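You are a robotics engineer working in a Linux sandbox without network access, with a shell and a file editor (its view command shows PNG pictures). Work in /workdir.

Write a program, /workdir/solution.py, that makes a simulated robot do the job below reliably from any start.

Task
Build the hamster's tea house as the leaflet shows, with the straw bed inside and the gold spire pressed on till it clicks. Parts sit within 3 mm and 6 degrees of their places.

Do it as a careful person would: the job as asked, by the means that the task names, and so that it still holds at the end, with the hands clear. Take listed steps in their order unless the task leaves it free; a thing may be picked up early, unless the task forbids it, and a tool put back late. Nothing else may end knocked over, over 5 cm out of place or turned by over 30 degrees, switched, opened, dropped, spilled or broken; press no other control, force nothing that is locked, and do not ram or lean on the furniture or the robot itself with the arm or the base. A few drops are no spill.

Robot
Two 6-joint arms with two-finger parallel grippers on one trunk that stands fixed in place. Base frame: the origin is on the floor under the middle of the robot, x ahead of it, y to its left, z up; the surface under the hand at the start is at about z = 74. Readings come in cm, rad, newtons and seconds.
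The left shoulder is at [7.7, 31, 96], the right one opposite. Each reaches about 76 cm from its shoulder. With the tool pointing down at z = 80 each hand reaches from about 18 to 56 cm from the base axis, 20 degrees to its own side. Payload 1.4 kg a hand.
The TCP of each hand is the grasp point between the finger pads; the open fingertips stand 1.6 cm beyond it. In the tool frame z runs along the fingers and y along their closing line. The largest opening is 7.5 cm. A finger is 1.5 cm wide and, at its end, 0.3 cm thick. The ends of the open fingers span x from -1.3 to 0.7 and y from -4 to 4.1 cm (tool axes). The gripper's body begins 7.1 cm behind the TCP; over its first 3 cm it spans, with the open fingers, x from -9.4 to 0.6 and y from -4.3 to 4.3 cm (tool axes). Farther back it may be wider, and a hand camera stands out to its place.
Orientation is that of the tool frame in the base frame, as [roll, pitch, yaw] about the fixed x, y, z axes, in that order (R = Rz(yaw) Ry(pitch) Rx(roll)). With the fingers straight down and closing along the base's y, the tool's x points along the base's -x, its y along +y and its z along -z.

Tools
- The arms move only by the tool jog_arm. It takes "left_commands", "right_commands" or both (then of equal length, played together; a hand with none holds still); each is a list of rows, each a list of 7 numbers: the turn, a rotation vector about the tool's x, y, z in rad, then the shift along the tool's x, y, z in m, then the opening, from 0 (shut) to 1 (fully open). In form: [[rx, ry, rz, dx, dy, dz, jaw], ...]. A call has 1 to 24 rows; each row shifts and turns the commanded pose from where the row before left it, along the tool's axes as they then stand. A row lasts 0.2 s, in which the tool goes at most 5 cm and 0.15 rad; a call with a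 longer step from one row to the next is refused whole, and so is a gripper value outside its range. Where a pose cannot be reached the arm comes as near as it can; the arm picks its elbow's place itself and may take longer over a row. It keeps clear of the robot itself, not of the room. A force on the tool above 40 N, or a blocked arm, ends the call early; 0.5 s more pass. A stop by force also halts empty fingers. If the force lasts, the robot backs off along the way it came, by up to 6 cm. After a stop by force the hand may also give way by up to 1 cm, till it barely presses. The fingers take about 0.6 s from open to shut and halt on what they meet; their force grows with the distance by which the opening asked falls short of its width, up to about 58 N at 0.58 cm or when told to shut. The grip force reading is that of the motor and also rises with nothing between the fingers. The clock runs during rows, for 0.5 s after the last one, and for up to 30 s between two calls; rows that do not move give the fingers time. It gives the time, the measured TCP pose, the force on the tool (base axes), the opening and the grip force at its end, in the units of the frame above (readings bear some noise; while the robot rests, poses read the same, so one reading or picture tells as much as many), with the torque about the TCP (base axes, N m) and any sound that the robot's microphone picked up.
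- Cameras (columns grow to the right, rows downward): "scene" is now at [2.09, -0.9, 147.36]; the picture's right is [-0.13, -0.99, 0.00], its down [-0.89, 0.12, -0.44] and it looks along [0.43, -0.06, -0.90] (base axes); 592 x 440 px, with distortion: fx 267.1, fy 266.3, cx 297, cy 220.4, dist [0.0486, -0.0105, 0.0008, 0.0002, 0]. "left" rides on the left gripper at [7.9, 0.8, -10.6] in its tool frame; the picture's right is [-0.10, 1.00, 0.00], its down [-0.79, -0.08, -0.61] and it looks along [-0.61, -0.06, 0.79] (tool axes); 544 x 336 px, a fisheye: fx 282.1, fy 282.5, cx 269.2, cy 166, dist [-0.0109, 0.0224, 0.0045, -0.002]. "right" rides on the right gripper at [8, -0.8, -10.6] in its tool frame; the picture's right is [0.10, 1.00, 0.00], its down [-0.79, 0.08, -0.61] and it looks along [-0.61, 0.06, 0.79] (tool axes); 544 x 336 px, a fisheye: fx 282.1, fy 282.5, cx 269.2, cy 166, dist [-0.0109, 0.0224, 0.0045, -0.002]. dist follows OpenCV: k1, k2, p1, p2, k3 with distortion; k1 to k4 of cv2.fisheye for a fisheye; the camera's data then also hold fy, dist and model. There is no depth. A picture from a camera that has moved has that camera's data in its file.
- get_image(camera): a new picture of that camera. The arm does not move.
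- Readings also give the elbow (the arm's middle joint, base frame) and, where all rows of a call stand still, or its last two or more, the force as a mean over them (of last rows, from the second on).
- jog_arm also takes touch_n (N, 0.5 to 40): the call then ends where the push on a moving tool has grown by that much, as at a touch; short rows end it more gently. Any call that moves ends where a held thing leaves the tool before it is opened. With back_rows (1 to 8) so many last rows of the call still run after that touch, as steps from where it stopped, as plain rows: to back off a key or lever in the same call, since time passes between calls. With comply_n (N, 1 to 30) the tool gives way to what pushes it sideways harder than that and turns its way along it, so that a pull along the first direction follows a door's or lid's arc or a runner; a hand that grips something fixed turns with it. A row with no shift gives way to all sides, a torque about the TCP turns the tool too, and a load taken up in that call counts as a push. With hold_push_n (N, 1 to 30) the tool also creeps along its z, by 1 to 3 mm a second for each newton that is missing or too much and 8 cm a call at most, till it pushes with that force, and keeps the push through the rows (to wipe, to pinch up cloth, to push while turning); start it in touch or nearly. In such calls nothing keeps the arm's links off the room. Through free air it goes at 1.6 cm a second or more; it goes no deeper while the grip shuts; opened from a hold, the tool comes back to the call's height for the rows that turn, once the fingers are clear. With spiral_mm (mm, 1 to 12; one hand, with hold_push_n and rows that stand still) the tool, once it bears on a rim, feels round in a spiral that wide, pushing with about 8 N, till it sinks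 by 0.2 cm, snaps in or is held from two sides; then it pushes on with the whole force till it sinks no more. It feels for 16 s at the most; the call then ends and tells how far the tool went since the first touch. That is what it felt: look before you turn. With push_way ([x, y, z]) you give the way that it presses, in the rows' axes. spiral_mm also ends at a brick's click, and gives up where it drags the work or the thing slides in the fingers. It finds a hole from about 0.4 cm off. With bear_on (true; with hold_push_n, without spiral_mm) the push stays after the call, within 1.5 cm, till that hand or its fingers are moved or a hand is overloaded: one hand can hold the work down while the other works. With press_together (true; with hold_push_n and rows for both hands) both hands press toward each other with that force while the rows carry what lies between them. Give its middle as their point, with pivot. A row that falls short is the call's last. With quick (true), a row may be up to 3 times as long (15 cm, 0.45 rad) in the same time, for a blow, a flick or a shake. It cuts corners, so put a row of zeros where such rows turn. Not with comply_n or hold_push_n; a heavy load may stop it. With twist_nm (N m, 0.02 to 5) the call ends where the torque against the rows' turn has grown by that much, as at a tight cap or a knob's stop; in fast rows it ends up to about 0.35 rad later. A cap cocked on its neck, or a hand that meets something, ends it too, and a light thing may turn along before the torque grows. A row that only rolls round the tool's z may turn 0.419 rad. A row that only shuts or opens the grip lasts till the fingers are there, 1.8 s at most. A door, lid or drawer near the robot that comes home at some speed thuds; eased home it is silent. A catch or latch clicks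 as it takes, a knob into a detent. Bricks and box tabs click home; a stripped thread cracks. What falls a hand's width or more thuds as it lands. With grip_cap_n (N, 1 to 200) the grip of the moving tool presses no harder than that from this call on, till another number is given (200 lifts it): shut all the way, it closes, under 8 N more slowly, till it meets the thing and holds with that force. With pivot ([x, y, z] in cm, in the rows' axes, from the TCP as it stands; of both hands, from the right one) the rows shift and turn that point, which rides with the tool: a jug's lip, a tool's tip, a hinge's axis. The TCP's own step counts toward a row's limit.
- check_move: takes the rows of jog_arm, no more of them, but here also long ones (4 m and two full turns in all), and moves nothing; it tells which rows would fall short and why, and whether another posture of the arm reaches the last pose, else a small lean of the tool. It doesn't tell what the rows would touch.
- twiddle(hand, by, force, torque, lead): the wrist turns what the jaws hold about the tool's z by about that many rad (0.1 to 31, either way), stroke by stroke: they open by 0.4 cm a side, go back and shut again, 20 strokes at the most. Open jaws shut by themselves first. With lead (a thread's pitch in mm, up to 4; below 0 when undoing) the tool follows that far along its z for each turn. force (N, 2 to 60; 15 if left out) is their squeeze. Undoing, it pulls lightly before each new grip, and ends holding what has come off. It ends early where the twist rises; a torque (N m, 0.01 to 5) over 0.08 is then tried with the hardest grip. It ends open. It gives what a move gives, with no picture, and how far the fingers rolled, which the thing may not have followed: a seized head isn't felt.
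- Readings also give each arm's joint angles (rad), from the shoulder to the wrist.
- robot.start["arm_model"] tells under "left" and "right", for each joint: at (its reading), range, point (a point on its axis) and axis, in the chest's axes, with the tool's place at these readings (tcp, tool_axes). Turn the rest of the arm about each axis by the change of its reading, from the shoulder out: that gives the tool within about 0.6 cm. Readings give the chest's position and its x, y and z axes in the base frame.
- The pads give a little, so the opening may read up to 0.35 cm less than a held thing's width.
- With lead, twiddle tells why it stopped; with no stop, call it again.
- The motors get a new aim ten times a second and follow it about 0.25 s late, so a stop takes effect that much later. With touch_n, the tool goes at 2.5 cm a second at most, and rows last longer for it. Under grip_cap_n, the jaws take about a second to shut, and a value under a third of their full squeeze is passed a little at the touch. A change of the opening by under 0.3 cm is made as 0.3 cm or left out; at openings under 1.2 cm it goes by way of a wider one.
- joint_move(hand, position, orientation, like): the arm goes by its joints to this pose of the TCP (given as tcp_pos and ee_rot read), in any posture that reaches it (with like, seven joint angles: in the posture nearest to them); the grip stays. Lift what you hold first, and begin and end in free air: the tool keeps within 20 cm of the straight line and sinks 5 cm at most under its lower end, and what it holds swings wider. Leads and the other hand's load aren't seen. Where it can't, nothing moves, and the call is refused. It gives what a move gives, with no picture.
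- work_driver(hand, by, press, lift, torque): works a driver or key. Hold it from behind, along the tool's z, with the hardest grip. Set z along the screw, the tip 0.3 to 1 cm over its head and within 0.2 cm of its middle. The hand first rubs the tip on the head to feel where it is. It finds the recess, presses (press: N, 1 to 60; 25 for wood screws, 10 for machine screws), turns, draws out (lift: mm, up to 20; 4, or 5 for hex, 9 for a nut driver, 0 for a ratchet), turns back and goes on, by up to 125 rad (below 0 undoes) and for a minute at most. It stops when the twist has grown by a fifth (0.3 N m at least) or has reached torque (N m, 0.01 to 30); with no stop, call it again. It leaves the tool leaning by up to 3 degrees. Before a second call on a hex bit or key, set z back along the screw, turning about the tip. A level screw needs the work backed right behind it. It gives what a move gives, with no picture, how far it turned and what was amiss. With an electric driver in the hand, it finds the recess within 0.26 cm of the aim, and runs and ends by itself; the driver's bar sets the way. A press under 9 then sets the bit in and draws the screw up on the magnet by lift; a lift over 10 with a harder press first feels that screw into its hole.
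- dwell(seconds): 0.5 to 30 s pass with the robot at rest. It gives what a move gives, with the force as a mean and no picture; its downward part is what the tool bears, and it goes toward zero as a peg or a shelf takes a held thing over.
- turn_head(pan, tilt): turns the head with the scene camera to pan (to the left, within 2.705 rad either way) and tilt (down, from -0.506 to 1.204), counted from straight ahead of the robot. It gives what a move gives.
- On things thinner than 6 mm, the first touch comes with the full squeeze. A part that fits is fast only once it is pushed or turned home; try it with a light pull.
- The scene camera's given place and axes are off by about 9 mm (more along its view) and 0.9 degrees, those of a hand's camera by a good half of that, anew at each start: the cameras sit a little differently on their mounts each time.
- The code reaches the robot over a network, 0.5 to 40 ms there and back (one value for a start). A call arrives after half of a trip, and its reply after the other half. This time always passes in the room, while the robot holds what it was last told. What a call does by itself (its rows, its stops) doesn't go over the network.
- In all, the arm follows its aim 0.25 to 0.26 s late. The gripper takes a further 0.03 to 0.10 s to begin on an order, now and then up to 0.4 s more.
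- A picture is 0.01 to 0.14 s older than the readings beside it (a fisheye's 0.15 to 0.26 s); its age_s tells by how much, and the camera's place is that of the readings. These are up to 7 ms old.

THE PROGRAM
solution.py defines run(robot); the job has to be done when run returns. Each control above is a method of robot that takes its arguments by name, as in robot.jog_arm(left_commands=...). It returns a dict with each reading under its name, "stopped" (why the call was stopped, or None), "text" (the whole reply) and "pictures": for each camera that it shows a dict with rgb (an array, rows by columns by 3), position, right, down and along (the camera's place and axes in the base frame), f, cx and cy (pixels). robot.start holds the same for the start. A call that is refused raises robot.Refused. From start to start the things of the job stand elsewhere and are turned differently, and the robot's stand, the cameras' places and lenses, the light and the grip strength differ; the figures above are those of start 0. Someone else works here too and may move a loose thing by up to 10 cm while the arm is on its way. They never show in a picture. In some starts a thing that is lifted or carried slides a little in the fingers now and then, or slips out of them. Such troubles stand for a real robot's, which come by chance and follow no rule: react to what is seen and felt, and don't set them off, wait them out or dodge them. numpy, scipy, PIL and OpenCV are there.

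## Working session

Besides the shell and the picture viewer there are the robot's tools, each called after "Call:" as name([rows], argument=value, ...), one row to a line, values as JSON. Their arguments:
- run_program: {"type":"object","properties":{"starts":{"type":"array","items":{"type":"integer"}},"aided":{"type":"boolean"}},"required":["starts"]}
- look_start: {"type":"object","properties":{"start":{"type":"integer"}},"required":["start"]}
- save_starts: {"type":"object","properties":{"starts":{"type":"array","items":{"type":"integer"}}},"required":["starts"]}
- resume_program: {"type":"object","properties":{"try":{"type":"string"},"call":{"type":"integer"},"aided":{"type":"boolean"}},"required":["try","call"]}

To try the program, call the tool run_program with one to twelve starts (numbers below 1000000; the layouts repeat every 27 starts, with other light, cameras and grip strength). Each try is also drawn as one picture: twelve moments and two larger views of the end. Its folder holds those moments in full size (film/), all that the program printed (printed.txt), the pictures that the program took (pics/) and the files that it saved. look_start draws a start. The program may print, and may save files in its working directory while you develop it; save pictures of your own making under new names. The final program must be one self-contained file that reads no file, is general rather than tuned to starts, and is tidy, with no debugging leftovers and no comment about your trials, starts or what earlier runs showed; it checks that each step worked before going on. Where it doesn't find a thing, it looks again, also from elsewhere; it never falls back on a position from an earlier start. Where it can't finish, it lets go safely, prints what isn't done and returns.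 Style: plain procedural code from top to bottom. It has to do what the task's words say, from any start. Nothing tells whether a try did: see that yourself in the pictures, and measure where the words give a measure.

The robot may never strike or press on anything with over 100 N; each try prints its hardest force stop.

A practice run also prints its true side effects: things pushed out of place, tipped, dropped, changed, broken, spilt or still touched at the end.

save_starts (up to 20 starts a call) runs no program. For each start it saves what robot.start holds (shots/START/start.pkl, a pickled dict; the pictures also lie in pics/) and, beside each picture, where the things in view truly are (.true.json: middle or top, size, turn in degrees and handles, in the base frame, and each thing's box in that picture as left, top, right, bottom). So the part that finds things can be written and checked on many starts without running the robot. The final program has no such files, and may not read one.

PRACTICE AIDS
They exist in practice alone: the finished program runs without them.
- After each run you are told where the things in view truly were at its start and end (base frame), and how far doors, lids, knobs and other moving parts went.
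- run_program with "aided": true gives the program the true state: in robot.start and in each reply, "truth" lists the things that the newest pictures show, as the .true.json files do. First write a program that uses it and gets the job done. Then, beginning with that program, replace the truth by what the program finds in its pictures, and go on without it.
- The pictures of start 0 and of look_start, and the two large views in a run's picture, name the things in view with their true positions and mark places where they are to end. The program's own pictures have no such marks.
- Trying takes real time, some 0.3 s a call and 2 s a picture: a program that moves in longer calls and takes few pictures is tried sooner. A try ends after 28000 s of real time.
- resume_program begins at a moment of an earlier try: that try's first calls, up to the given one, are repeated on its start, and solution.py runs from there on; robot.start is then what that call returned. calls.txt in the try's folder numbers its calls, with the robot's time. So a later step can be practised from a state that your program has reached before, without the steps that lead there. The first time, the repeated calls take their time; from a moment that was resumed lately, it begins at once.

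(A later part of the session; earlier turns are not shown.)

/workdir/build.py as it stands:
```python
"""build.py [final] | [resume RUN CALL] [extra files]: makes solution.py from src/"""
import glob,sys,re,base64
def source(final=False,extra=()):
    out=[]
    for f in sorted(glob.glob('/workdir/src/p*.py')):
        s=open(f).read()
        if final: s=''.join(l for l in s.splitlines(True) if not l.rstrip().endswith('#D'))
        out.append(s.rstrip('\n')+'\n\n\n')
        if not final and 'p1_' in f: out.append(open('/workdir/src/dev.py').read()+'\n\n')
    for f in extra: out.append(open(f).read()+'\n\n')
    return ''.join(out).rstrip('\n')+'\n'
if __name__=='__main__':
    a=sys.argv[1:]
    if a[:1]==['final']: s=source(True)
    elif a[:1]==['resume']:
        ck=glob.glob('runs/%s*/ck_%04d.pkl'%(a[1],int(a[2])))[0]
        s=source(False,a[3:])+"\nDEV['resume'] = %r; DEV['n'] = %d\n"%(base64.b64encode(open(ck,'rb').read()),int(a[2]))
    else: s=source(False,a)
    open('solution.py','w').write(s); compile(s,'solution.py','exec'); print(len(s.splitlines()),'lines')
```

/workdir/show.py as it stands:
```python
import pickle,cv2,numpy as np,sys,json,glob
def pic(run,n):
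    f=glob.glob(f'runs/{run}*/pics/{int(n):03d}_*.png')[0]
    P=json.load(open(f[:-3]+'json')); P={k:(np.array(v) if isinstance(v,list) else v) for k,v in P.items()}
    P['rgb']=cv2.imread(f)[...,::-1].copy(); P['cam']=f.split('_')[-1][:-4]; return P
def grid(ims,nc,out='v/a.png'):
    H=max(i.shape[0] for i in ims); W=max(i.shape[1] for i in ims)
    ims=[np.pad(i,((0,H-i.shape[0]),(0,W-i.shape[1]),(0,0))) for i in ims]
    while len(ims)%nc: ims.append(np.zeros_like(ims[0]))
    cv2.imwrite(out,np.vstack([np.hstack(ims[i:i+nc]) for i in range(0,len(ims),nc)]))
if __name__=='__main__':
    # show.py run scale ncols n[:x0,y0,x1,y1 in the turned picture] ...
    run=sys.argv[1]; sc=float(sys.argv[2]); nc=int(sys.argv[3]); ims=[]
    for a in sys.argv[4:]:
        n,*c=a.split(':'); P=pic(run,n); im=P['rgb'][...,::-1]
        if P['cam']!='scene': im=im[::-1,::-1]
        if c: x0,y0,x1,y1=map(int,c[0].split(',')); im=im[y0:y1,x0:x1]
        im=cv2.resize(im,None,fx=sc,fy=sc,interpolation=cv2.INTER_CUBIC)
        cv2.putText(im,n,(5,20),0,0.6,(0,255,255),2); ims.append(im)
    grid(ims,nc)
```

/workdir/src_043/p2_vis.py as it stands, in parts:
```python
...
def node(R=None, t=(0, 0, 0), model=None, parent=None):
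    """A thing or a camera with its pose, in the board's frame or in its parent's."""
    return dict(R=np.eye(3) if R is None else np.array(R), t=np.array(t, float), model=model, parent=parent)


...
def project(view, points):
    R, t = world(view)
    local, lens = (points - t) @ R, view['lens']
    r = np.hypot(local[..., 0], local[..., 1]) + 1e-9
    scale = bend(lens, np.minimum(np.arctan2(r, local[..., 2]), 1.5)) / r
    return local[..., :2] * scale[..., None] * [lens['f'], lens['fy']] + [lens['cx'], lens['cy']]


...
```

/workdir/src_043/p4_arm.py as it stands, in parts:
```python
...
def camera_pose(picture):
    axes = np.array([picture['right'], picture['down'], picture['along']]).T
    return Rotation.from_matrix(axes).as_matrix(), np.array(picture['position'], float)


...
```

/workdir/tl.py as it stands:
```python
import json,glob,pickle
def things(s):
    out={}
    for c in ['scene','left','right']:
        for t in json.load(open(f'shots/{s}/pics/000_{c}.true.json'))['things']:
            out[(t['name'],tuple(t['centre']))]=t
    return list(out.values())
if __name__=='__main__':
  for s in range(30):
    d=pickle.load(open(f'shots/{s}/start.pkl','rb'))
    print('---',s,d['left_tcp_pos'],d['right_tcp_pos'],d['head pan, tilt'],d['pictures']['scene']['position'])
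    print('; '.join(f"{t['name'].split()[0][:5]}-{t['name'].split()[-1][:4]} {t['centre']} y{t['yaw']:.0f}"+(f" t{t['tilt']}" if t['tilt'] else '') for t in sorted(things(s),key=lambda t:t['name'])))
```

```bash
cd /workdir && for d in runs/02[4-9]_* runs/03[0-3]_* runs/042_*; do if grep -q TROUBLE $d/log.txt 2>/dev/null; then echo "$d: $(grep 'TROUBLE\|===== end' $d/log.txt | sed 's/robot t.*//; s/TROUBLE //; s/^\(\[[0-9]*\]\) the /\1 /' | cut -c1-48 | tr '\n' ';' | cut -c1-420)"; fi; done
```

```text
runs/024_start60: [285] bed cannot be drawn clear;[308] arm was stopped;[574] bed cannot be drawn clear;[746] ===== end ;
runs/024_start73: [103] there is no way to grip the spire;[424] ===== end ;
runs/025_start60: [43] left arm was stopped on its way;[56] left arm was stopped on its way;[69] left arm was stopped on its way;[82] left arm was stopped on its way;[95] left arm was stopped on its way;[108] left arm was stopped on its way;[121] left arm was stopped on its way;[134] left arm was stopped on its way;[134] ===== end ;
runs/025_start73: [321] spire cannot be drawn clear;[452] spire is nowhere to be seen;[520] spire is nowhere to be seen;[594] spire is nowhere to be seen;[667] spire is nowhere to be seen;[740] spire is nowhere to be seen;[808] spire is nowhere to be seen;[881] spire is nowhere to be seen;[881] ===== end ;
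runs/025_start87: [50] left arm was stopped on its way;[63] left arm was stopped on its way;[76] left arm was stopped on its way;[89] left arm was stopped on its way;[102] left arm was stopped on its way;[115] left arm was stopped on its way;[128] left arm was stopped on its way;[141] left arm was stopped on its way;[141] ===== end ;
runs/027_start73: [125] fingers have missed the spire;[259] ===== end ;
runs/028_start114: [889] wide roof has slipped from the fingers;[918] wide roof has slipped from the fingers;[1218] arm was stopped;[1389] ===== end ;
runs/028_start118: [103] arm was stopped;[167] arm was stopped;[1391] spire is nowhere to be seen;[1555] spire is nowhere to be seen;[1644] spire is nowhere to be seen;[1901] spire is nowhere to be seen;[2056] ===== end ;
runs/028_start55: [48] fingers have missed the bed;[63] fingers have missed the bed;[78] fingers have missed the bed;[94] fingers have missed the bed;[110] fingers have missed the bed;[128] fingers have missed the bed;[145] fingers have missed the bed;[160] fingers have missed the bed;[166] ===== end ;
runs/028_start62: [1077] pointed roof has slipped from the fingers;[1350] spire has slipped from the fingers;[1432] spire is nowhere to be seen;[1520] spire is nowhere to be seen;[1645] spire is nowhere to be seen;[1733] spire is nowhere to be seen;[1827] spire is nowhere to be seen;[1915] spire is nowhere to be seen;[2004] spire is nowhere to be seen;[2006] ===== end ;
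runs/028_start78: [1041] railing does not go in;[1286] railing does not go in;[1508] railing does not go in;[1729] railing does not go in;[1967] railing does not go in;[2182] railing does not go in;[2384] railing does not go in;[2610] railing does not go in;[2618] ===== end ;
runs/028_start90: [1266] arm was stopped;[1528] spire has slipped from the fingers;[1549] there is no way to grip the spire;[1557] there is no way to grip the spire;[1564] there is no way to grip the spire;[1571] there is no way to grip the spire;[1578] there is no way to grip the spire;[1585] there is no way to grip the spire;[1587] ===== end ;
runs/028_start94: [37] there is no way to grip the spire;[1222] ===== end ;
runs/029_start14: [947] seat is out of reach with this grip;[1062] pointed roof has slipped from the fingers;[1247] ===== end ;
runs/029_start22: [753] left arm was stopped on its way;[764] left arm was stopped on its way;[775] left arm was stopped on its way;[835] left arm was stopped on its way;[846] left arm was stopped on its way;[857] left arm was stopped on its way;[869] left arm was stopped on its way;[881] left arm was stopped on its way;[899] ===== end ;
runs/029_start23: [962] wide roof cannot be lined up;[1322] ===== end ;
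runs/029_start25: [1245] spire cannot be drawn clear;[1564] ===== end ;
runs/029_start26: [669] wall cannot be lined up;[1138] spire does not lie still;[1315] ===== end ;
runs/029_start62: [802] left arm was stopped on its way;[813] left arm was stopped on its way;[824] left arm was stopped on its way;[836] left arm was stopped on its way;[1343] ===== end ;
runs/029_start78: [727] left arm was stopped on its way;[738] left arm was stopped on its way;[749] left arm was stopped on its way;[761] left arm was stopped on its way;[773] left arm was stopped on its way;[784] left arm was stopped on its way;[796] left arm was stopped on its way;[808] left arm was stopped on its way;[826] ===== end ;
runs/029_start90: [248] seat is out of reach with this grip;[1415] ===== end ;
runs/030_start16: [872] railing does not go in;[1357] ===== end ;
runs/030_start54: [673] wide roof has slipped from the fingers;[1167] spire cannot be drawn clear;[1373] ===== end ;
runs/030_start73: [140] fingers have missed the spire;[1309] ===== end ;
runs/030_start78: [289] there is no free way for the right hand;[290] there is no free way for the right hand;[291] there is no free way for the right hand;[292] there is no free way for the right hand;[1287] spire has not stayed in its place;[1579] spire cannot be drawn clear;[1870] spire is nowhere to be seen;[1943] spire is nowhere to be seen;[2022] spire is nowhere to be seen;[2100] spire is nowhere to be seen;[2178] spire is nowh
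runs/031_start129: [678] wall has not stayed in its place;[759] wall is nowhere to be seen;[832] wall is nowhere to be seen;[845] there is no way to grip the wall;[917] wall is nowhere to be seen;[990] wall is nowhere to be seen;[1063] wall is nowhere to be seen;[1136] wall is nowhere to be seen;[1139] ===== end ;
runs/031_start141: [171] seat is out of reach with this grip;[1070] ===== end ;
runs/031_start78: [857] there is no way to grip the pointed roof;[889] there is no way to grip the pointed roof;[921] there is no way to grip the pointed roof;[953] there is no way to grip the pointed roof;[980] there is no way to grip the pointed roof;[1007] there is no way to grip the pointed roof;[1039] there is no way to grip the pointed roof;[1071] there is no way to grip the pointed roof;[1073] ===== end ;
runs/031_start87: [1073] right arm is too short;[1220] ===== end ;
runs/032_start110: [842] wall has not stayed in its place;[920] wall is nowhere to be seen;[993] wall is nowhere to be seen;[1066] wall is nowhere to be seen;[1139] wall is nowhere to be seen;[1217] wall is nowhere to be seen;[1291] wall is nowhere to be seen;[1369] wall is nowhere to be seen;[1371] ===== end ;
runs/032_start111: [1304] spire does not go in;[1620] spire does not go in;[1746] ===== end ;
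runs/032_start113: [872] there is no way to grip the spire;[1242] ===== end ;
runs/042_start303: [787] railing has slipped from the fingers;[1099] railing does not go in;[1359] railing does not go in;[1364] railing has slipped from the fingers;[1375] there is no way to grip the railing;[1382] there is no way to grip the railing;[1389] there is no way to grip the railing;[1396] there is no way to grip the railing;[1398] ===== end ;
runs/042_start306: [223] seat is out of reach with this grip;[791] wall cannot be lined up;[1525] wide roof does not go in;[1824] wide roof does not go in;[2100] wide roof does not go in;[2402] wide roof does not go in;[2712] wide roof does not go in;[3019] wide roof does not go in;[3340] wide roof does not go in;[3647] wide roof does not go in;[3655] ===== end ;
runs/042_start318: [657] wall has not stayed in its place;[864] wall has not stayed in its place;[1036] wall has not stayed in its place;[1266] wall has not stayed in its place;[1410] wall has not stayed in its place;[1605] wall has not stayed in its place;[1866] wall has not stayed in its place;[1868] ===== end ;
```

```bash
cd /workdir && python3 -c "
import numpy as np
r=np.random.default_rng(2026)
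lay=r.permutation(27)
s=[int(27*r.integers(40,3000)+l) for l in lay]
print(s[:12],[x%27 for x in s[:12]]); print(s[12:24],[x%27 for x in s[12:24]]); print(s[24:],[x%27 for x in s[24:]])
"; cmp solution.py final_043.py && grep -n "#D\|log(\|snap(" solution.py | head
```

```text
[53536, 36926, 37847, 28145, 13658, 23277, 12744, 19152, 69327, 43117, 8409, 35521] [22, 17, 20, 11, 23, 3, 0, 9, 18, 25, 12, 16]
[22708, 54087, 67432, 2108, 38301, 36869, 80265, 30248, 14307, 16705, 39236, 48626] [1, 6, 13, 2, 15, 14, 21, 8, 24, 19, 5, 26]
[27169, 35860, 54091] [7, 4, 10]
251:    warm, blue, light = np.log((r + 8) / (g + 8)), np.log((b + 8) / (g + 8)), np.maximum(r, g)
1265:    warm, blue = np.log((soft[:, [0, 2]] + 8) / (soft[:, [1]] + 8)).T
```

Call:
run_program(starts=[53536,36926,37847,28145,13658,23277,12744,19152,69327,43117,8409,35521], aided=false)

```text
start 53536: the program ran to its end; ended at 1369 s after 994 calls; force stops 0; side effects: none; picture: runs/043_start53536/film.png
truly, at the start (base frame, cm): straw bed block middle [46.0, 36.6, 75.7], turned 129.0 degrees; grooved corner post middle [54.1, 14.0, 80.3], turned -90.0 degrees; grooved corner post middle [54.1, 19.8, 80.3], turned -90.0 degrees; grooved corner post middle [54.1, 25.6, 80.3], turned -90.0 degrees; grooved corner post middle [54.1, 31.4, 80.3], turned -90.0 degrees; paper-paned wall middle [47.5, 26.0, 79.2], turned -90.0 degrees; round-window wall middle [34.1, 18.5, 79.2], turned -90.0 degrees; round-window wall middle [34.1, 29.5, 79.2], turned -90.0 degrees; doorway wall middle [41.5, 17.5, 79.2], turned -90.0 degrees; wide lower roof middle [48.5, -24.0, 77.1], turned -90.0 degrees; red upper storey middle [48.0, -40.5, 77.5], turned 150.0 degrees; pointed top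 roof middle [33.8, -20.5, 78.2], turned -90.0 degrees; veranda railing middle [39.8, -36.5, 77.5], turned -90.0 degrees; veranda railing middle [34.3, -36.5, 77.5], turned -90.0 degrees; gold roof spire middle [27.9, -39.6, 76.4], turned 45.0 degrees; tea house floor middle [42.3, -4.0, 76.4], turned -90.0 degrees
truly, at the end (base frame, cm): straw bed block middle [43.7, -4.0, 77.5], turned 90.0 degrees; grooved corner post middle [48.0, -9.4, 80.5], turned -90.0 degrees; grooved corner post middle [39.6, -9.4, 80.5], turned 180.0 degrees; grooved corner post middle [48.0, 1.4, 80.5], turned -90.0 degrees; grooved corner post middle [39.6, 1.4, 80.5], turned -90.0 degrees; round-window wall middle [43.8, -9.4, 80.4], turned 180.0 degrees; round-window wall middle [43.8, 1.5, 80.4], turned -180.0 degrees; doorway wall middle [39.6, -4.0, 80.4], turned -90.0 degrees; wide lower roof middle [43.8, -4.0, 84.8], turned -90.0 degrees; red upper storey middle [43.8, -4.1, 86.4], turned -180.0 degrees; pointed top roof middle [43.8, -4.1, 89.9], turned 0.0 degrees; veranda railing middle [35.6, 1.0, 77.7], turned 90.0 degrees; veranda railing middle [35.6, -9.0, 77.7], turned -90.0 degrees; gold roof spire middle [43.8, -4.1, 93.2], turned 160.0 degrees
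The tea house is built.

start 36926: the program ran to its end; ended at 1354 s after 1013 calls; force stops 0; side effects: none; picture: runs/043_start36926/film.png
truly, at the start (base frame, cm): straw bed block middle [52.9, 20.3, 76.3], turned 175.0 degrees; grooved corner post middle [59.1, 24.0, 80.3], turned -90.0 degrees; grooved corner post middle [59.1, 29.8, 80.3], turned -90.0 degrees; grooved corner post middle [59.1, 35.6, 80.3], turned -90.0 degrees; grooved corner post middle [59.1, 41.4, 80.3], turned -90.0 degrees; paper-paned wall middle [52.5, 36.0, 79.2], turned -90.0 degrees; round-window wall middle [39.1, 28.5, 79.2], turned -90.0 degrees; round-window wall middle [39.1, 39.5, 79.2], turned -90.0 degrees; doorway wall middle [46.5, 27.5, 79.2], turned -90.0 degrees; wide lower roof middle [53.5, -14.0, 77.1], turned -90.0 degrees; red upper storey middle [63.5, -29.8, 77.1], turned -108.0 degrees; pointed top roof middle [33.8, -9.2, 78.2], turned -134.0 degrees; veranda railing middle [44.8, -26.5, 77.5], turned -90.0 degrees; veranda railing middle [39.3, -26.5, 77.5], turned -90.0 degrees; gold roof spire middle [33.6, 3.9, 76.4], turned 63.0 degrees; tea house floor middle [47.3, 6.0, 76.4], turned -90.0 degrees
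truly, at the end (base frame, cm): straw bed block middle [48.7, 6.0, 77.5], turned -90.0 degrees; grooved corner post middle [53.0, 0.6, 80.5], turned -90.0 degrees; grooved corner post middle [44.6, 0.6, 80.5], turned -90.0 degrees; grooved corner post middle [53.0, 11.5, 80.5], turned -90.0 degrees; grooved corner post middle [44.6, 11.4, 80.5], turned -90.0 degrees; paper-paned wall middle [53.0, 6.0, 80.4], turned 90.0 degrees; round-window wall middle [48.7, 0.6, 80.4], turned 0.0 degrees; round-window wall middle [48.8, 11.5, 80.4], turned 180.0 degrees; doorway wall middle [44.6, 6.0, 80.4], turned -90.0 degrees; wide lower roof middle [48.7, 6.0, 84.8], turned -90.0 degrees; red upper storey middle [48.7, 6.0, 86.4], turned -91.0 degrees; pointed top roof middle [48.7, 6.0, 89.9], turned -91.0 degrees; veranda railing middle [40.5, 11.0, 77.7], turned -90.0 degrees; veranda railing middle [40.5, 1.1, 77.7], turned -90.0 degrees; gold roof spire middle [48.7, 6.0, 93.2], turned -6.0 degrees
The tea house is built.

start 37847: the program ran to its end; ended at 1536 s after 1185 calls; force stops 0; side effects: none; picture: runs/043_start37847/film.png
truly, at the start (base frame, cm): straw bed block middle [34.2, 17.8, 76.3], turned -75.0 degrees; grooved corner post middle [59.1, 9.0, 80.3], turned -90.0 degrees; grooved corner post middle [59.1, 14.8, 80.3], turned -90.0 degrees; grooved corner post middle [59.1, 20.6, 80.3], turned -90.0 degrees; grooved corner post middle [59.1, 26.4, 80.3], turned -90.0 degrees; paper-paned wall middle [52.5, 21.0, 79.2], turned -90.0 degrees; round-window wall middle [39.1, 13.5, 79.2], turned -90.0 degrees; round-window wall middle [39.1, 24.5, 79.2], turned -90.0 degrees; doorway wall middle [46.5, 12.5, 79.2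], turned -90.0 degrees; wide lower roof middle [58.4, -41.9, 77.1], turned -133.0 degrees; red upper storey middle [34.1, -38.0, 77.5], turned 153.0 degrees; pointed top roof middle [34.3, -27.2, 78.2], turned 110.0 degrees; veranda railing middle [44.8, -41.5, 77.5], turned -90.0 degrees; veranda railing middle [39.3, -41.5, 77.5], turned -90.0 degrees; gold roof spire middle [54.7, -25.1, 76.4], turned 160.0 degrees; tea house floor middle [47.3, -9.0, 76.4], turned -90.0 degrees
truly, at the end (base frame, cm): straw bed block middle [48.8, -8.9, 77.5], turned -90.0 degrees; grooved corner post middle [53.0, -14.4, 80.5], turned -90.0 degrees; grooved corner post middle [44.6, -14.4, 80.5], turned 180.0 degrees; grooved corner post middle [53.0, -3.6, 80.5], turned -90.0 degrees; grooved corner post middle [44.6, -3.6, 80.5], turned -90.0 degrees; round-window wall middle [48.9, -14.4, 80.4], turned 180.0 degrees; round-window wall middle [48.9, -3.6, 80.4], turned 0.0 degrees; doorway wall middle [44.6, -9.0, 80.4], turned -90.0 degrees; wide lower roof middle [48.8, -9.0, 84.8], turned -90.0 degrees; red upper storey middle [48.8, -9.0, 86.4], turned 90.0 degrees; pointed top roof middle [48.8, -9.0, 89.9], turned 0.0 degrees; veranda railing middle [40.6, -4.0, 77.7], turned 90.0 degrees; veranda railing middle [40.6, -14.0, 77.7], turned 90.0 degrees; gold roof spire middle [48.8, -9.0, 93.2], turned 140.0 degrees
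The tea house is built.

start 28145: the program ran to its end; ended at 1467 s after 1052 calls; force stops 0; side effects: none; picture: runs/043_start28145/film.png
truly, at the start (base frame, cm): straw bed block middle [53.2, 34.6, 76.3], turned 5.0 degrees; grooved corner post middle [59.1, 14.0, 80.3], turned -90.0 degrees; grooved corner post middle [59.1, 19.8, 80.3], turned -90.0 degrees; grooved corner post middle [59.1, 25.6, 80.3], turned -90.0 degrees; grooved corner post middle [59.1, 31.4, 80.3], turned -90.0 degrees; paper-paned wall middle [52.5, 26.0, 79.2], turned -90.0 degrees; round-window wall middle [39.1, 18.5, 79.2], turned -90.0 degrees; round-window wall middle [39.1, 29.5, 79.2], turned -90.0 degrees; doorway wall middle [46.5, 17.5, 79.2], turned -90.0 degrees; wide lower roof middle [53.5, -24.0, 77.1], turned -90.0 degrees; red upper storey middle [59.4, -45.5, 76.7], turned 106.0 degrees; pointed top roof middle [38.8, -20.5, 78.2], turned -90.0 degrees; veranda railing middle [44.8, -36.5, 77.5], turned -90.0 degrees; veranda railing middle [39.3, -36.5, 77.5], turned -90.0 degrees; gold roof spire middle [33.3, -5.2, 76.4], turned 0.0 degrees; tea house floor middle [47.3, -4.0, 76.4], turned -90.0 degrees
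truly, at the end (base frame, cm): straw bed block middle [48.8, -3.9, 77.5], turned 90.0 degrees; grooved corner post middle [53.0, -9.4, 80.5], turned -90.0 degrees; grooved corner post middle [44.6, -9.3, 80.5], turned 180.0 degrees; grooved corner post middle [53.0, 1.4, 80.5], turned -90.0 degrees; grooved corner post middle [44.6, 1.5, 80.5], turned -90.0 degrees; round-window wall middle [48.9, -9.3, 80.4], turned 180.0 degrees; round-window wall middle [48.8, 1.5, 80.4], turned 0.0 degrees; doorway wall middle [44.6, -3.9, 80.4], turned -90.0 degrees; wide lower roof middle [48.9, -3.9, 84.8], turned -90.0 degrees; red upper storey middle [48.8, -3.9, 86.4], turned 90.0 degrees; pointed top roof middle [48.8, -3.9, 89.9], turned -90.0 degrees; veranda railing middle [40.6, 1.0, 77.7], turned 90.0 degrees; veranda railing middle [40.6, -8.9, 77.7], turned 90.0 degrees; gold roof spire middle [48.8, -3.9, 93.2], turned -174.0 degrees
The tea house is built.

start 13658: the program ran to its end; ended at 1339 s after 998 calls; force stops 0; side effects: none; picture: runs/043_start13658/film.png
truly, at the start (base frame, cm): straw bed block middle [36.6, 24.5, 76.3], turned -90.0 degrees; grooved corner post middle [59.1, 29.0, 80.3], turned -90.0 degrees; grooved corner post middle [59.1, 34.8, 80.3], turned -90.0 degrees; grooved corner post middle [59.1, 40.6, 80.3], turned -90.0 degrees; grooved corner post middle [59.1, 46.4, 80.3], turned -90.0 degrees; paper-paned wall middle [52.5, 41.0, 79.2], turned -90.0 degrees; round-window wall middle [39.1, 33.5, 79.2], turned -90.0 degrees; round-window wall middle [39.1, 44.5, 79.2], turned -90.0 degrees; doorway wall middle [46.5, 32.5, 79.2], turned -90.0 degrees; wide lower roof middle [53.5, -9.0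, 77.1], turned -90.0 degrees; red upper storey middle [57.2, -26.9, 77.5], turned 75.0 degrees; pointed top roof middle [38.8, -5.5, 78.2], turned -90.0 degrees; veranda railing middle [44.8, -21.5, 77.5], turned -90.0 degrees; veranda railing middle [39.3, -21.5, 77.5], turned -90.0 degrees; gold roof spire middle [36.6, 7.5, 76.4], turned 4.0 degrees
truly, at the end (base frame, cm): straw bed block middle [48.9, 10.9, 77.5], turned -90.0 degrees; grooved corner post middle [53.1, 5.6, 80.5], turned -90.0 degrees; grooved corner post middle [44.7, 5.6, 80.5], turned -91.0 degrees; grooved corner post middle [53.1, 16.4, 80.5], turned -90.0 degrees; grooved corner post middle [44.6, 16.4, 80.5], turned -90.0 degrees; paper-paned wall middle [53.1, 10.9, 80.4], turned 90.0 degrees; round-window wall middle [48.9, 5.6, 80.4], turned 179.0 degrees; round-window wall middle [48.9, 16.4, 80.4], turned -180.0 degrees; doorway wall middle [44.6, 11.0, 80.4], turned 90.0 degrees; wide lower roof middle [48.8, 11.0, 84.8], turned -90.0 degrees; red upper storey middle [48.8, 10.9, 86.4], turned 0.0 degrees; pointed top roof middle [48.8, 10.9, 89.9], turned -90.0 degrees; veranda railing middle [40.6, 15.9, 77.7], turned -90.0 degrees; veranda railing middle [40.7, 6.0, 77.7], turned -90.0 degrees; gold roof spire middle [48.8, 10.9, 93.2], turned 166.0 degrees
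The tea house is built.

start 23277: the program ran to its end; ended at 1346 s after 1064 calls; force stops 0; side effects: none; picture: runs/043_start23277/film.png
truly, at the start (base frame, cm): straw bed block middle [31.1, 2.4, 75.8], turned -162.0 degrees; grooved corner post middle [59.1, 19.0, 80.3], turned -90.0 degrees; grooved corner post middle [59.1, 24.8, 80.3], turned -90.0 degrees; grooved corner post middle [59.1, 30.6, 80.3], turned -90.0 degrees; grooved corner post middle [59.1, 36.4, 80.3], turned -90.0 degrees; paper-paned wall middle [52.5, 31.0, 79.2], turned -90.0 degrees; round-window wall middle [39.1, 23.5, 79.2], turned -90.0 degrees; round-window wall middle [39.1, 34.5, 79.2], turned -90.0 degrees; doorway wall middle [46.5, 22.5, 79.2], turned -90.0 degrees; wide lower roof middle [53.5, -19.0, 77.1], turned -90.0 degrees; red upper storey middle [42.4, -40.0, 76.9], turned -73.0 degrees; pointed top roof middle [35.2, -17.4, 78.2], turned -180.0 degrees; veranda railing middle [44.8, -31.5, 77.5], turned -90.0 degrees; veranda railing middle [39.3, -31.5, 77.5], turned -90.0 degrees; gold roof spire middle [49.8, -31.5, 76.4], turned -72.0 degrees; tea house floor middle [47.3, 1.0, 76.4], turned -90.0 degrees
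truly, at the end (base frame, cm): straw bed block middle [48.7, 1.1, 77.5], turned -90.0 degrees; grooved corner post middle [53.0, -4.4, 80.5], turned -90.0 degrees; grooved corner post middle [44.6, -4.4, 80.5], turned -90.0 degrees; grooved corner post middle [53.0, 6.4, 80.5], turned -90.0 degrees; grooved corner post middle [44.6, 6.4, 80.5], turned -90.0 degrees; paper-paned wall middle [53.0, 1.0, 80.4], turned -90.0 degrees; round-window wall middle [48.8, -4.4, 80.4], turned 0.0 degrees; doorway wall middle [44.6, 1.0, 80.4], turned -90.0 degrees; wide lower roof middle [48.8, 1.0, 84.8], turned -90.0 degrees; red upper storey middle [48.8, 1.0, 86.4], turned 0.0 degrees; pointed top roof middle [48.8, 1.0, 89.9], turned -90.0 degrees; veranda railing middle [40.6, 6.0, 77.7], turned -90.0 degrees; veranda railing middle [40.6, -3.9, 77.7], turned -90.0 degrees; gold roof spire middle [48.8, 1.0, 93.2], turned -49.0 degrees
The tea house is built.

start 12744: the program ran to its end; ended at 1188 s after 885 calls; force stops 0; side effects: none; picture: runs/043_start12744/film.png
truly, at the start (base frame, cm): straw bed block middle [24.9, 9.9, 76.3], turned -11.0 degrees; grooved corner post middle [49.1, 14.0, 80.3], turned -90.0 degrees; grooved corner post middle [49.1, 19.8, 80.3], turned -90.0 degrees; grooved corner post middle [49.1, 25.6, 80.3], turned -90.0 degrees; grooved corner post middle [49.1, 31.4, 80.3], turned -90.0 degrees; paper-paned wall middle [42.5, 26.0, 79.2], turned -90.0 degrees; round-window wall middle [29.1, 18.5, 79.2], turned -90.0 degrees; round-window wall middle [29.1, 29.5, 79.2], turned -90.0 degrees; doorway wall middle [36.5, 17.5, 79.2], turned -90.0 degrees; wide lower roof middle [43.5, -24.0, 77.1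], turned -90.0 degrees; red upper storey middle [24.6, -42.0, 77.5], turned 163.0 degrees; pointed top roof middle [26.8, -19.9, 78.2], turned 111.0 degrees; veranda railing middle [34.8, -36.5, 77.5], turned -90.0 degrees; veranda railing middle [29.3, -36.5, 77.5], turned -90.0 degrees; gold roof spire middle [52.0, -37.3, 76.4], turned -98.0 degrees; tea house floor middle [37.3, -4.0, 76.4], turned -90.0 degrees
truly, at the end (base frame, cm): straw bed block middle [38.9, -3.9, 77.5], turned -90.0 degrees; grooved corner post middle [43.1, -9.4, 80.5], turned -179.0 degrees; grooved corner post middle [34.6, -9.4, 80.5], turned 180.0 degrees; grooved corner post middle [43.0, 1.4, 80.5], turned -90.0 degrees; grooved corner post middle [34.6, 1.4, 80.5], turned -90.0 degrees; round-window wall middle [38.9, -9.3, 80.4], turned -180.0 degrees; round-window wall middle [38.9, 1.5, 80.4], turned -180.0 degrees; doorway wall middle [34.6, -4.0, 80.4], turned -90.0 degrees; wide lower roof middle [38.8, -4.0, 84.8], turned -90.0 degrees; red upper storey middle [38.9, -4.1, 86.4], turned 0.0 degrees; pointed top roof middle [38.8, -4.1, 89.9], turned -180.0 degrees; veranda railing middle [30.6, 1.0, 77.7], turned 90.0 degrees; veranda railing middle [30.7, -8.9, 77.7], turned -90.0 degrees; gold roof spire middle [38.8, -4.1, 93.2], turned -2.0 degrees
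The tea house is built.

start 19152: the program ran to its end; ended at 1687 s after 1348 calls; force stops 0; side effects: none; picture: runs/043_start19152/film.png
truly, at the start (base frame, cm): straw bed block middle [33.9, 11.0, 76.3], turned 124.0 degrees; grooved corner post middle [59.1, 9.0, 80.3], turned -90.0 degrees; grooved corner post middle [59.1, 14.8, 80.3], turned -90.0 degrees; grooved corner post middle [59.1, 20.6, 80.3], turned -90.0 degrees; grooved corner post middle [59.1, 26.4, 80.3], turned -90.0 degrees; paper-paned wall middle [52.5, 21.0, 79.2], turned -90.0 degrees; round-window wall middle [39.1, 13.5, 79.2], turned -90.0 degrees; round-window wall middle [39.1, 24.5, 79.2], turned -90.0 degrees; doorway wall middle [46.5, 12.5, 79.2], turned -90.0 degrees; wide lower roof middle [57.9, -46.4, 76.8], turned 77.0 degrees; red upper storey middle [42.5, -50.4, 76.7], turned -82.0 degrees; pointed top roof middle [38.8, -25.5, 78.2], turned -90.0 degrees; veranda railing middle [44.8, -41.5, 77.5], turned -90.0 degrees; veranda railing middle [39.3, -41.5, 77.5], turned -90.0 degrees; gold roof spire middle [34.2, -18.8, 76.4], turned 11.0 degrees; tea house floor middle [47.3, -9.0, 76.4], turned -90.0 degrees
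truly, at the end (base frame, cm): straw bed block middle [48.7, -9.0, 77.5], turned 90.0 degrees; grooved corner post middle [53.0, -14.4, 80.5], turned -90.0 degrees; grooved corner post middle [44.6, -14.4, 80.5], turned 180.0 degrees; grooved corner post middle [53.0, -3.6, 80.5], turned -90.0 degrees; grooved corner post middle [44.6, -3.6, 80.5], turned -90.0 degrees; round-window wall middle [48.9, -14.4, 80.4], turned 180.0 degrees; round-window wall middle [48.9, -3.6, 80.4], turned 0.0 degrees; doorway wall middle [44.6, -9.0, 80.4], turned -90.0 degrees; wide lower roof middle [48.8, -9.0, 84.8], turned 90.0 degrees; red upper storey middle [48.9, -9.1, 86.4], turned 0.0 degrees; pointed top roof middle [48.9, -9.1, 89.9], turned -90.0 degrees; veranda railing middle [40.6, -4.0, 77.7], turned 89.0 degrees; veranda railing middle [40.6, -13.9, 77.7], turned 90.0 degrees; gold roof spire middle [48.9, -9.1, 93.2], turned 160.0 degrees
The tea house is built.

start 69327: the program ran to its end; ended at 1677 s after 1310 calls; force stops 0; side effects: none; picture: runs/043_start69327/film.png
truly, at the start (base frame, cm): straw bed block middle [28.2, -8.0, 76.3], turned -98.0 degrees; grooved corner post middle [54.1, 14.0, 80.3], turned -90.0 degrees; grooved corner post middle [54.1, 19.8, 80.3], turned -90.0 degrees; grooved corner post middle [54.1, 25.6, 80.3], turned -90.0 degrees; grooved corner post middle [54.1, 31.4, 80.3], turned -90.0 degrees; paper-paned wall middle [47.5, 26.0, 79.2], turned -90.0 degrees; round-window wall middle [34.1, 18.5, 79.2], turned -90.0 degrees; round-window wall middle [34.1, 29.5, 79.2], turned -90.0 degrees; doorway wall middle [41.5, 17.5, 79.2], turned -90.0 degrees; wide lower roof middle [48.5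, -24.0, 77.1], turned -90.0 degrees; red upper storey middle [36.7, -23.3, 77.5], turned 20.0 degrees; pointed top roof middle [27.6, -40.2, 78.2], turned -173.0 degrees; veranda railing middle [39.8, -36.5, 77.5], turned -90.0 degrees; veranda railing middle [34.3, -36.5, 77.5], turned -90.0 degrees; gold roof spire middle [54.6, -4.7, 76.4], turned 19.0 degrees; tea house floor middle [42.3, -4.0, 76.4], turned -90.0 degrees
truly, at the end (base frame, cm): straw bed block middle [43.8, -4.1, 77.5], turned -90.0 degrees; grooved corner post middle [48.0, -9.4, 80.5], turned 180.0 degrees; grooved corner post middle [39.6, -9.4, 80.5], turned 180.0 degrees; grooved corner post middle [48.0, 1.4, 80.5], turned -90.0 degrees; grooved corner post middle [39.6, 1.4, 80.5], turned -90.0 degrees; round-window wall middle [43.9, -9.4, 80.4], turned 180.0 degrees; round-window wall middle [43.8, 1.4, 80.4], turned 0.0 degrees; doorway wall middle [39.6, -4.0, 80.4], turned -90.0 degrees; wide lower roof middle [43.8, -4.0, 84.8], turned -90.0 degrees; red upper storey middle [43.8, -4.0, 86.4], turned 1.0 degrees; pointed top roof middle [43.8, -4.0, 89.9], turned -179.0 degrees; veranda railing middle [35.6, 1.0, 77.7], turned 90.0 degrees; veranda railing middle [35.6, -9.0, 77.7], turned 90.0 degrees; gold roof spire middle [43.8, -4.0, 93.2], turned 173.0 degrees
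The tea house is built.

start 43117: the program ran to its end; ended at 1319 s after 967 calls; force stops 0; side effects: none; picture: runs/043_start43117/film.png
truly, at the start (base frame, cm): straw bed block middle [28.5, 20.9, 76.3], turned 51.0 degrees; grooved corner post middle [54.1, 29.0, 80.3], turned -90.0 degrees; grooved corner post middle [54.1, 34.8, 80.3], turned -90.0 degrees; grooved corner post middle [54.1, 40.6, 80.3], turned -90.0 degrees; grooved corner post middle [54.1, 46.4, 80.3], turned -90.0 degrees; paper-paned wall middle [47.5, 41.0, 79.2], turned -90.0 degrees; round-window wall middle [34.1, 33.5, 79.2], turned -90.0 degrees; round-window wall middle [34.1, 44.5, 79.2], turned -90.0 degrees; doorway wall middle [41.5, 32.5, 79.2], turned -90.0 degrees; wide lower roof middle [49.2, -12.6, 77.1], turned -85.0 degrees; red upper storey middle [29.5, -14.6, 77.5], turned 115.0 degrees; pointed top roof middle [33.8, -5.5, 78.2], turned -90.0 degrees; veranda railing middle [39.8, -21.5, 77.5], turned -90.0 degrees; veranda railing middle [34.3, -21.5, 77.5], turned -90.0 degrees; gold roof spire middle [35.4, 1.3, 76.4], turned 111.0 degrees; tea house floor middle [42.3, 11.0, 76.4], turned -90.0 degrees
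truly, at the end (base frame, cm): straw bed block middle [43.7, 11.0, 77.5], turned 90.0 degrees; grooved corner post middle [48.0, 5.6, 80.5], turned -90.0 degrees; grooved corner post middle [39.6, 5.6, 80.5], turned -90.0 degrees; grooved corner post middle [48.0, 16.4, 80.5], turned -90.0 degrees; grooved corner post middle [39.6, 16.5, 80.5], turned -90.0 degrees; paper-paned wall middle [48.0, 11.0, 80.4], turned 90.0 degrees; round-window wall middle [43.7, 5.6, 80.4], turned 180.0 degrees; doorway wall middle [39.6, 11.0, 80.4], turned 90.0 degrees; wide lower roof middle [43.8, 11.0, 84.8], turned -90.0 degrees; red upper storey middle [43.8, 11.0, 86.4], turned 180.0 degrees; pointed top roof middle [43.8, 11.1, 89.9], turned -90.0 degrees; veranda railing middle [35.6, 16.0, 77.7], turned -90.0 degrees; veranda railing middle [35.6, 6.1, 77.7], turned -90.0 degrees; gold roof spire middle [43.8, 11.1, 93.2], turned -161.0 degrees; tea house floor middle [42.3, 11.0, 76.4], turned -90.0 degrees; tea house kit board middle [42.3, 11.0, 75.4], turned -90.0 degrees
The tea house is built.

start 8409: the program ran to its end; ended at 1274 s after 951 calls; force stops 0; side effects: none; picture: runs/043_start8409/film.png
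truly, at the start (base frame, cm): straw bed block middle [42.4, 21.9, 76.3], turned 169.0 degrees; grooved corner post middle [54.1, 9.0, 80.3], turned -90.0 degrees; grooved corner post middle [54.1, 14.8, 80.3], turned -90.0 degrees; grooved corner post middle [54.1, 20.6, 80.3], turned -90.0 degrees; grooved corner post middle [54.1, 26.4, 80.3], turned -90.0 degrees; paper-paned wall middle [47.5, 21.0, 79.2], turned -90.0 degrees; round-window wall middle [34.1, 13.5, 79.2], turned -90.0 degrees; round-window wall middle [34.1, 24.5, 79.2], turned -90.0 degrees; doorway wall middle [41.5, 12.5, 79.2], turned -90.0 degrees; wide lower roof middle [48.5, -29.0, 77.1], turned -90.0 degrees; red upper storey middle [45.5, -47.8, 77.5], turned -17.0 degrees; pointed top roof middle [29.8, -26.6, 78.2], turned -9.0 degrees; veranda railing middle [39.8, -41.5, 77.5], turned -90.0 degrees; veranda railing middle [34.3, -41.5, 77.5], turned -90.0 degrees; gold roof spire middle [39.0, -21.2, 76.4], turned -18.0 degrees; tea house floor middle [42.3, -9.0, 76.4], turned -90.0 degrees
truly, at the end (base frame, cm): straw bed block middle [43.8, -8.9, 77.5], turned 90.0 degrees; grooved corner post middle [48.1, -14.4, 80.5], turned -90.0 degrees; grooved corner post middle [39.6, -14.3, 80.5], turned 180.0 degrees; grooved corner post middle [48.1, -3.5, 80.5], turned -90.0 degrees; grooved corner post middle [39.7, -3.5, 80.5], turned -180.0 degrees; round-window wall middle [43.9, -14.4, 80.4], turned 180.0 degrees; round-window wall middle [43.9, -3.5, 80.4], turned 0.0 degrees; doorway wall middle [39.7, -8.9, 80.4], turned -90.0 degrees; wide lower roof middle [43.9, -8.9, 84.8], turned -90.0 degrees; red upper storey middle [43.9, -8.9, 86.4], turned 1.0 degrees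; pointed top roof middle [43.9, -8.9, 89.9], turned 91.0 degrees; veranda railing middle [35.6, -4.0, 77.7], turned 90.0 degrees; veranda railing middle [35.7, -13.9, 77.7], turned 90.0 degrees; gold roof spire middle [43.9, -8.9, 93.2], turned -161.0 degrees
The tea house is built.

start 35521: the program ran to its end; ended at 1233 s after 960 calls; force stops 0; side effects: none; picture: runs/043_start35521/film.png
truly, at the start (base frame, cm): straw bed block middle [52.0, 24.6, 76.3], turned -92.0 degrees; grooved corner post middle [59.1, 24.0, 80.3], turned -90.0 degrees; grooved corner post middle [59.1, 29.8, 80.3], turned -90.0 degrees; grooved corner post middle [59.1, 35.6, 80.3], turned -90.0 degrees; grooved corner post middle [59.1, 41.4, 80.3], turned -90.0 degrees; paper-paned wall middle [52.5, 36.0, 79.2], turned -90.0 degrees; round-window wall middle [39.1, 28.5, 79.2], turned -90.0 degrees; round-window wall middle [39.1, 39.5, 79.2], turned -90.0 degrees; doorway wall middle [46.5, 27.5, 79.2], turned -90.0 degrees; wide lower roof middle [53.5, -14.0, 77.1], turned -90.0 degrees; red upper storey middle [53.3, -35.1, 76.8], turned 80.0 degrees; pointed top roof middle [35.4, -10.2, 78.2], turned -117.0 degrees; veranda railing middle [44.8, -26.5, 77.5], turned -90.0 degrees; veranda railing middle [39.3, -26.5, 77.5], turned -90.0 degrees; gold roof spire middle [47.4, -32.5, 76.4], turned -105.0 degrees
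truly, at the end (base frame, cm): straw bed block middle [48.8, 6.2, 77.5], turned -90.0 degrees; grooved corner post middle [53.0, 0.7, 80.5], turned -90.0 degrees; grooved corner post middle [44.6, 0.7, 80.5], turned -90.0 degrees; grooved corner post middle [53.0, 11.5, 80.5], turned -90.0 degrees; grooved corner post middle [44.6, 11.5, 80.5], turned -90.0 degrees; paper-paned wall middle [53.0, 6.1, 80.4], turned -90.0 degrees; round-window wall middle [48.7, 0.7, 80.4], turned 0.0 degrees; round-window wall middle [48.7, 11.5, 80.4], turned 180.0 degrees; doorway wall middle [44.6, 6.1, 80.4], turned -90.0 degrees; wide lower roof middle [48.7, 6.1, 84.8], turned -90.0 degrees; red upper storey middle [48.7, 6.0, 86.4], turned 180.0 degrees; pointed top roof middle [48.7, 6.0, 89.9], turned -90.0 degrees; veranda railing middle [40.6, 11.1, 77.7], turned -90.0 degrees; veranda railing middle [40.6, 1.1, 77.7], turned -90.0 degrees; gold roof spire middle [48.7, 6.0, 93.2], turned 161.0 degrees
The tea house is built.
```

```bash
cd /workdir && ls runs/043_start53536 runs/043_start53536/film | head -40; cat runs/043_start53536/printed.txt | head; for d in runs/043_*; do echo $d $(ls $d/pics | grep -c png) "$(cat $d/printed.txt | tr '\n' ' ' | cut -c1-200)"; done; tail -3 runs/043_start53536/calls.txt
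```

```text
runs/043_start53536:
calls.txt
film
film.png
pics
printed.txt
solution.py

runs/043_start53536/film:
00_0s.png
01_38s.png
02_78s.png
03_133s.png
04_190s.png
05_303s.png
06_443s.png
07_550s.png
08_680s.png
09_889s.png
10_1100s.png
11_1369s.png
The tea house is built.
runs/043_start12744 181 The tea house is built. 
runs/043_start13658 206 The tea house is built. 
runs/043_start19152 272 The tea house is built. 
runs/043_start23277 221 The tea house is built. 
runs/043_start28145 203 The tea house is built. 
runs/043_start35521 204 The tea house is built. 
runs/043_start36926 211 The tea house is built. 
runs/043_start37847 235 The tea house is built. 
runs/043_start43117 206 The tea house is built. 
runs/043_start53536 212 The tea house is built. 
runs/043_start69327 262 The tea house is built. 
runs/043_start8409 191 The tea house is built. 
992 1358.7 s get_image
993 1363.7 s jog_arm
994 1368.8 s jog_arm
```

View /workdir/runs/043_start19152/film.png

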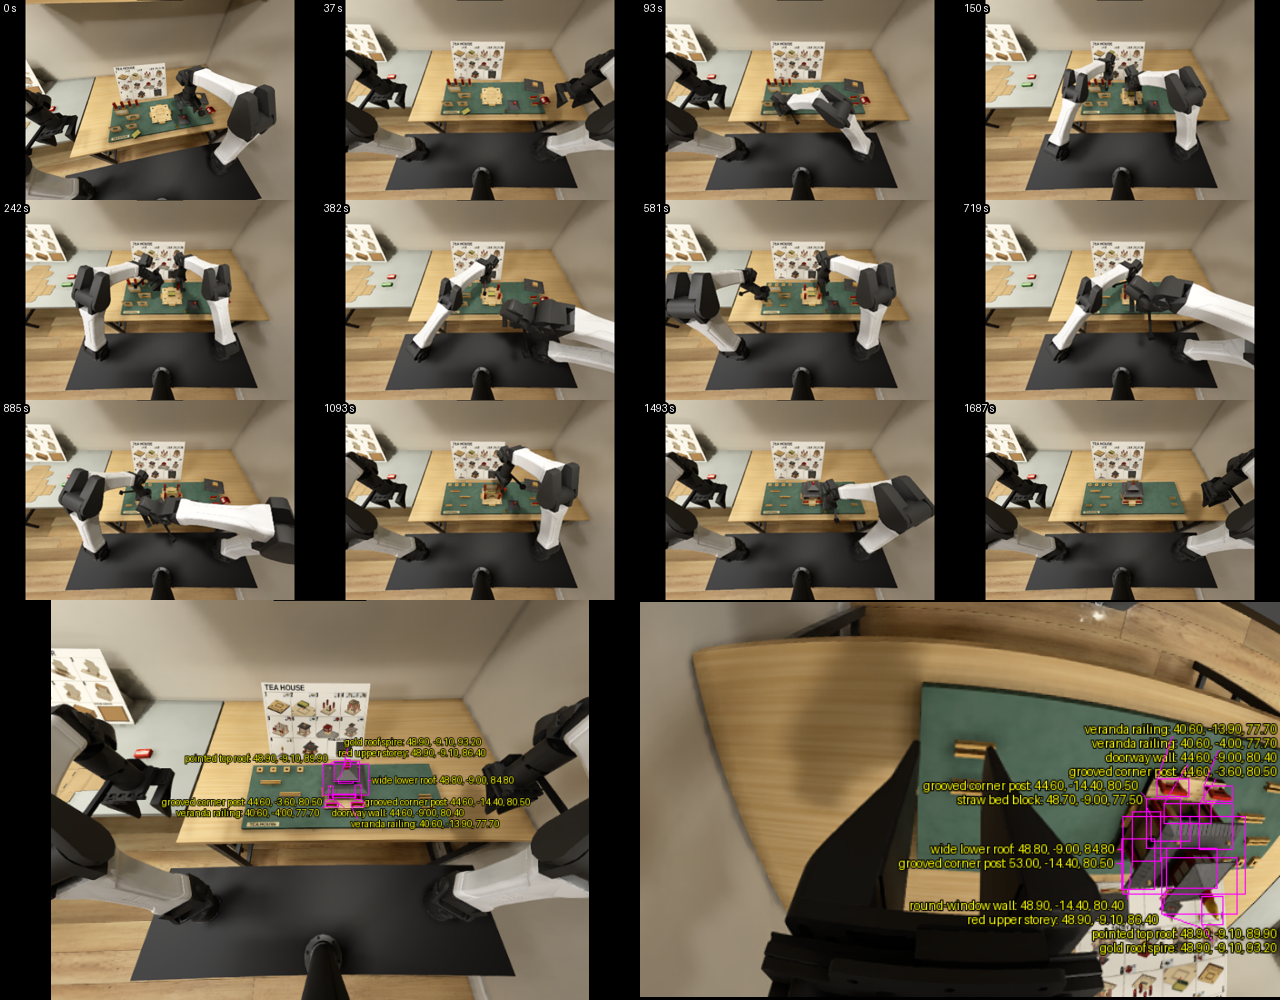

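```bash
cd /workdir && cat > hw.py <<'EOF'
import sys,glob,json,cv2,numpy as np
from off import *
H={53536:(43.8,-4),37847:(48.8,-9),28145:(48.8,-4),12744:(38.8,-4),19152:(48.8,-9),69327:(43.8,-4),8409:(43.8,-9),23277:(48.8,1),43117:(43.8,11)}
fr=[float(a) for a in sys.argv[1].split(',')]
rows=[]
for s in [int(a) for a in sys.argv[2:]] or H:
    fs=sorted(glob.glob(f'runs/043_start{s}/pics/*.png'),key=lambda f:int(f.split('/')[-1].split('_')[0])); row=[]
    for q in fr:
        best=None
        for f in fs[int(len(fs)*(q-.035)):int(len(fs)*(q+.035))]:
            if 'scene' in f: continue
            p=json.load(open(f[:-3]+'json')); R,t=camera_pose(p); c=np.r_[H[s],82]
            v=dict(node(R,t),lens={k:p.get(k) for k in ('f','fy','cx','cy','dist','model')}); px=project(v,c); d=np.linalg.norm(c-t)
            if not (60<px[0]<484 and 50<px[1]<250): continue
            sc=(t[2]-82)/d-0.01*d
            if best is None or sc>best[0]: best=sc,f,px,d
        if best is None: row.append(np.zeros((300,300,3),'u1')); continue
        _,f,px,d=best; h=282*12/d
        M=np.array([[-150/h,0,150+150/h*px[0]],[0,-150/h,150+150/h*px[1]]])
        im=cv2.warpAffine(cv2.imread(f),M,(300,300),flags=cv2.INTER_CUBIC); im=cv2.convertScaleAbs(im,alpha=1.25)
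        cv2.putText(im,f'{s} '+f.split('/')[-1][:-4],(3,14),0,.45,(0,255,255),1); row.append(im)
    rows.append(np.hstack(row))
cv2.imwrite('v/a.png',np.vstack(rows))
EOF
python3 hw.py 0.52,0.59,0.66,0.73,0.80 53536 37847 28145 12744 19152
```

```text
(no output)
```

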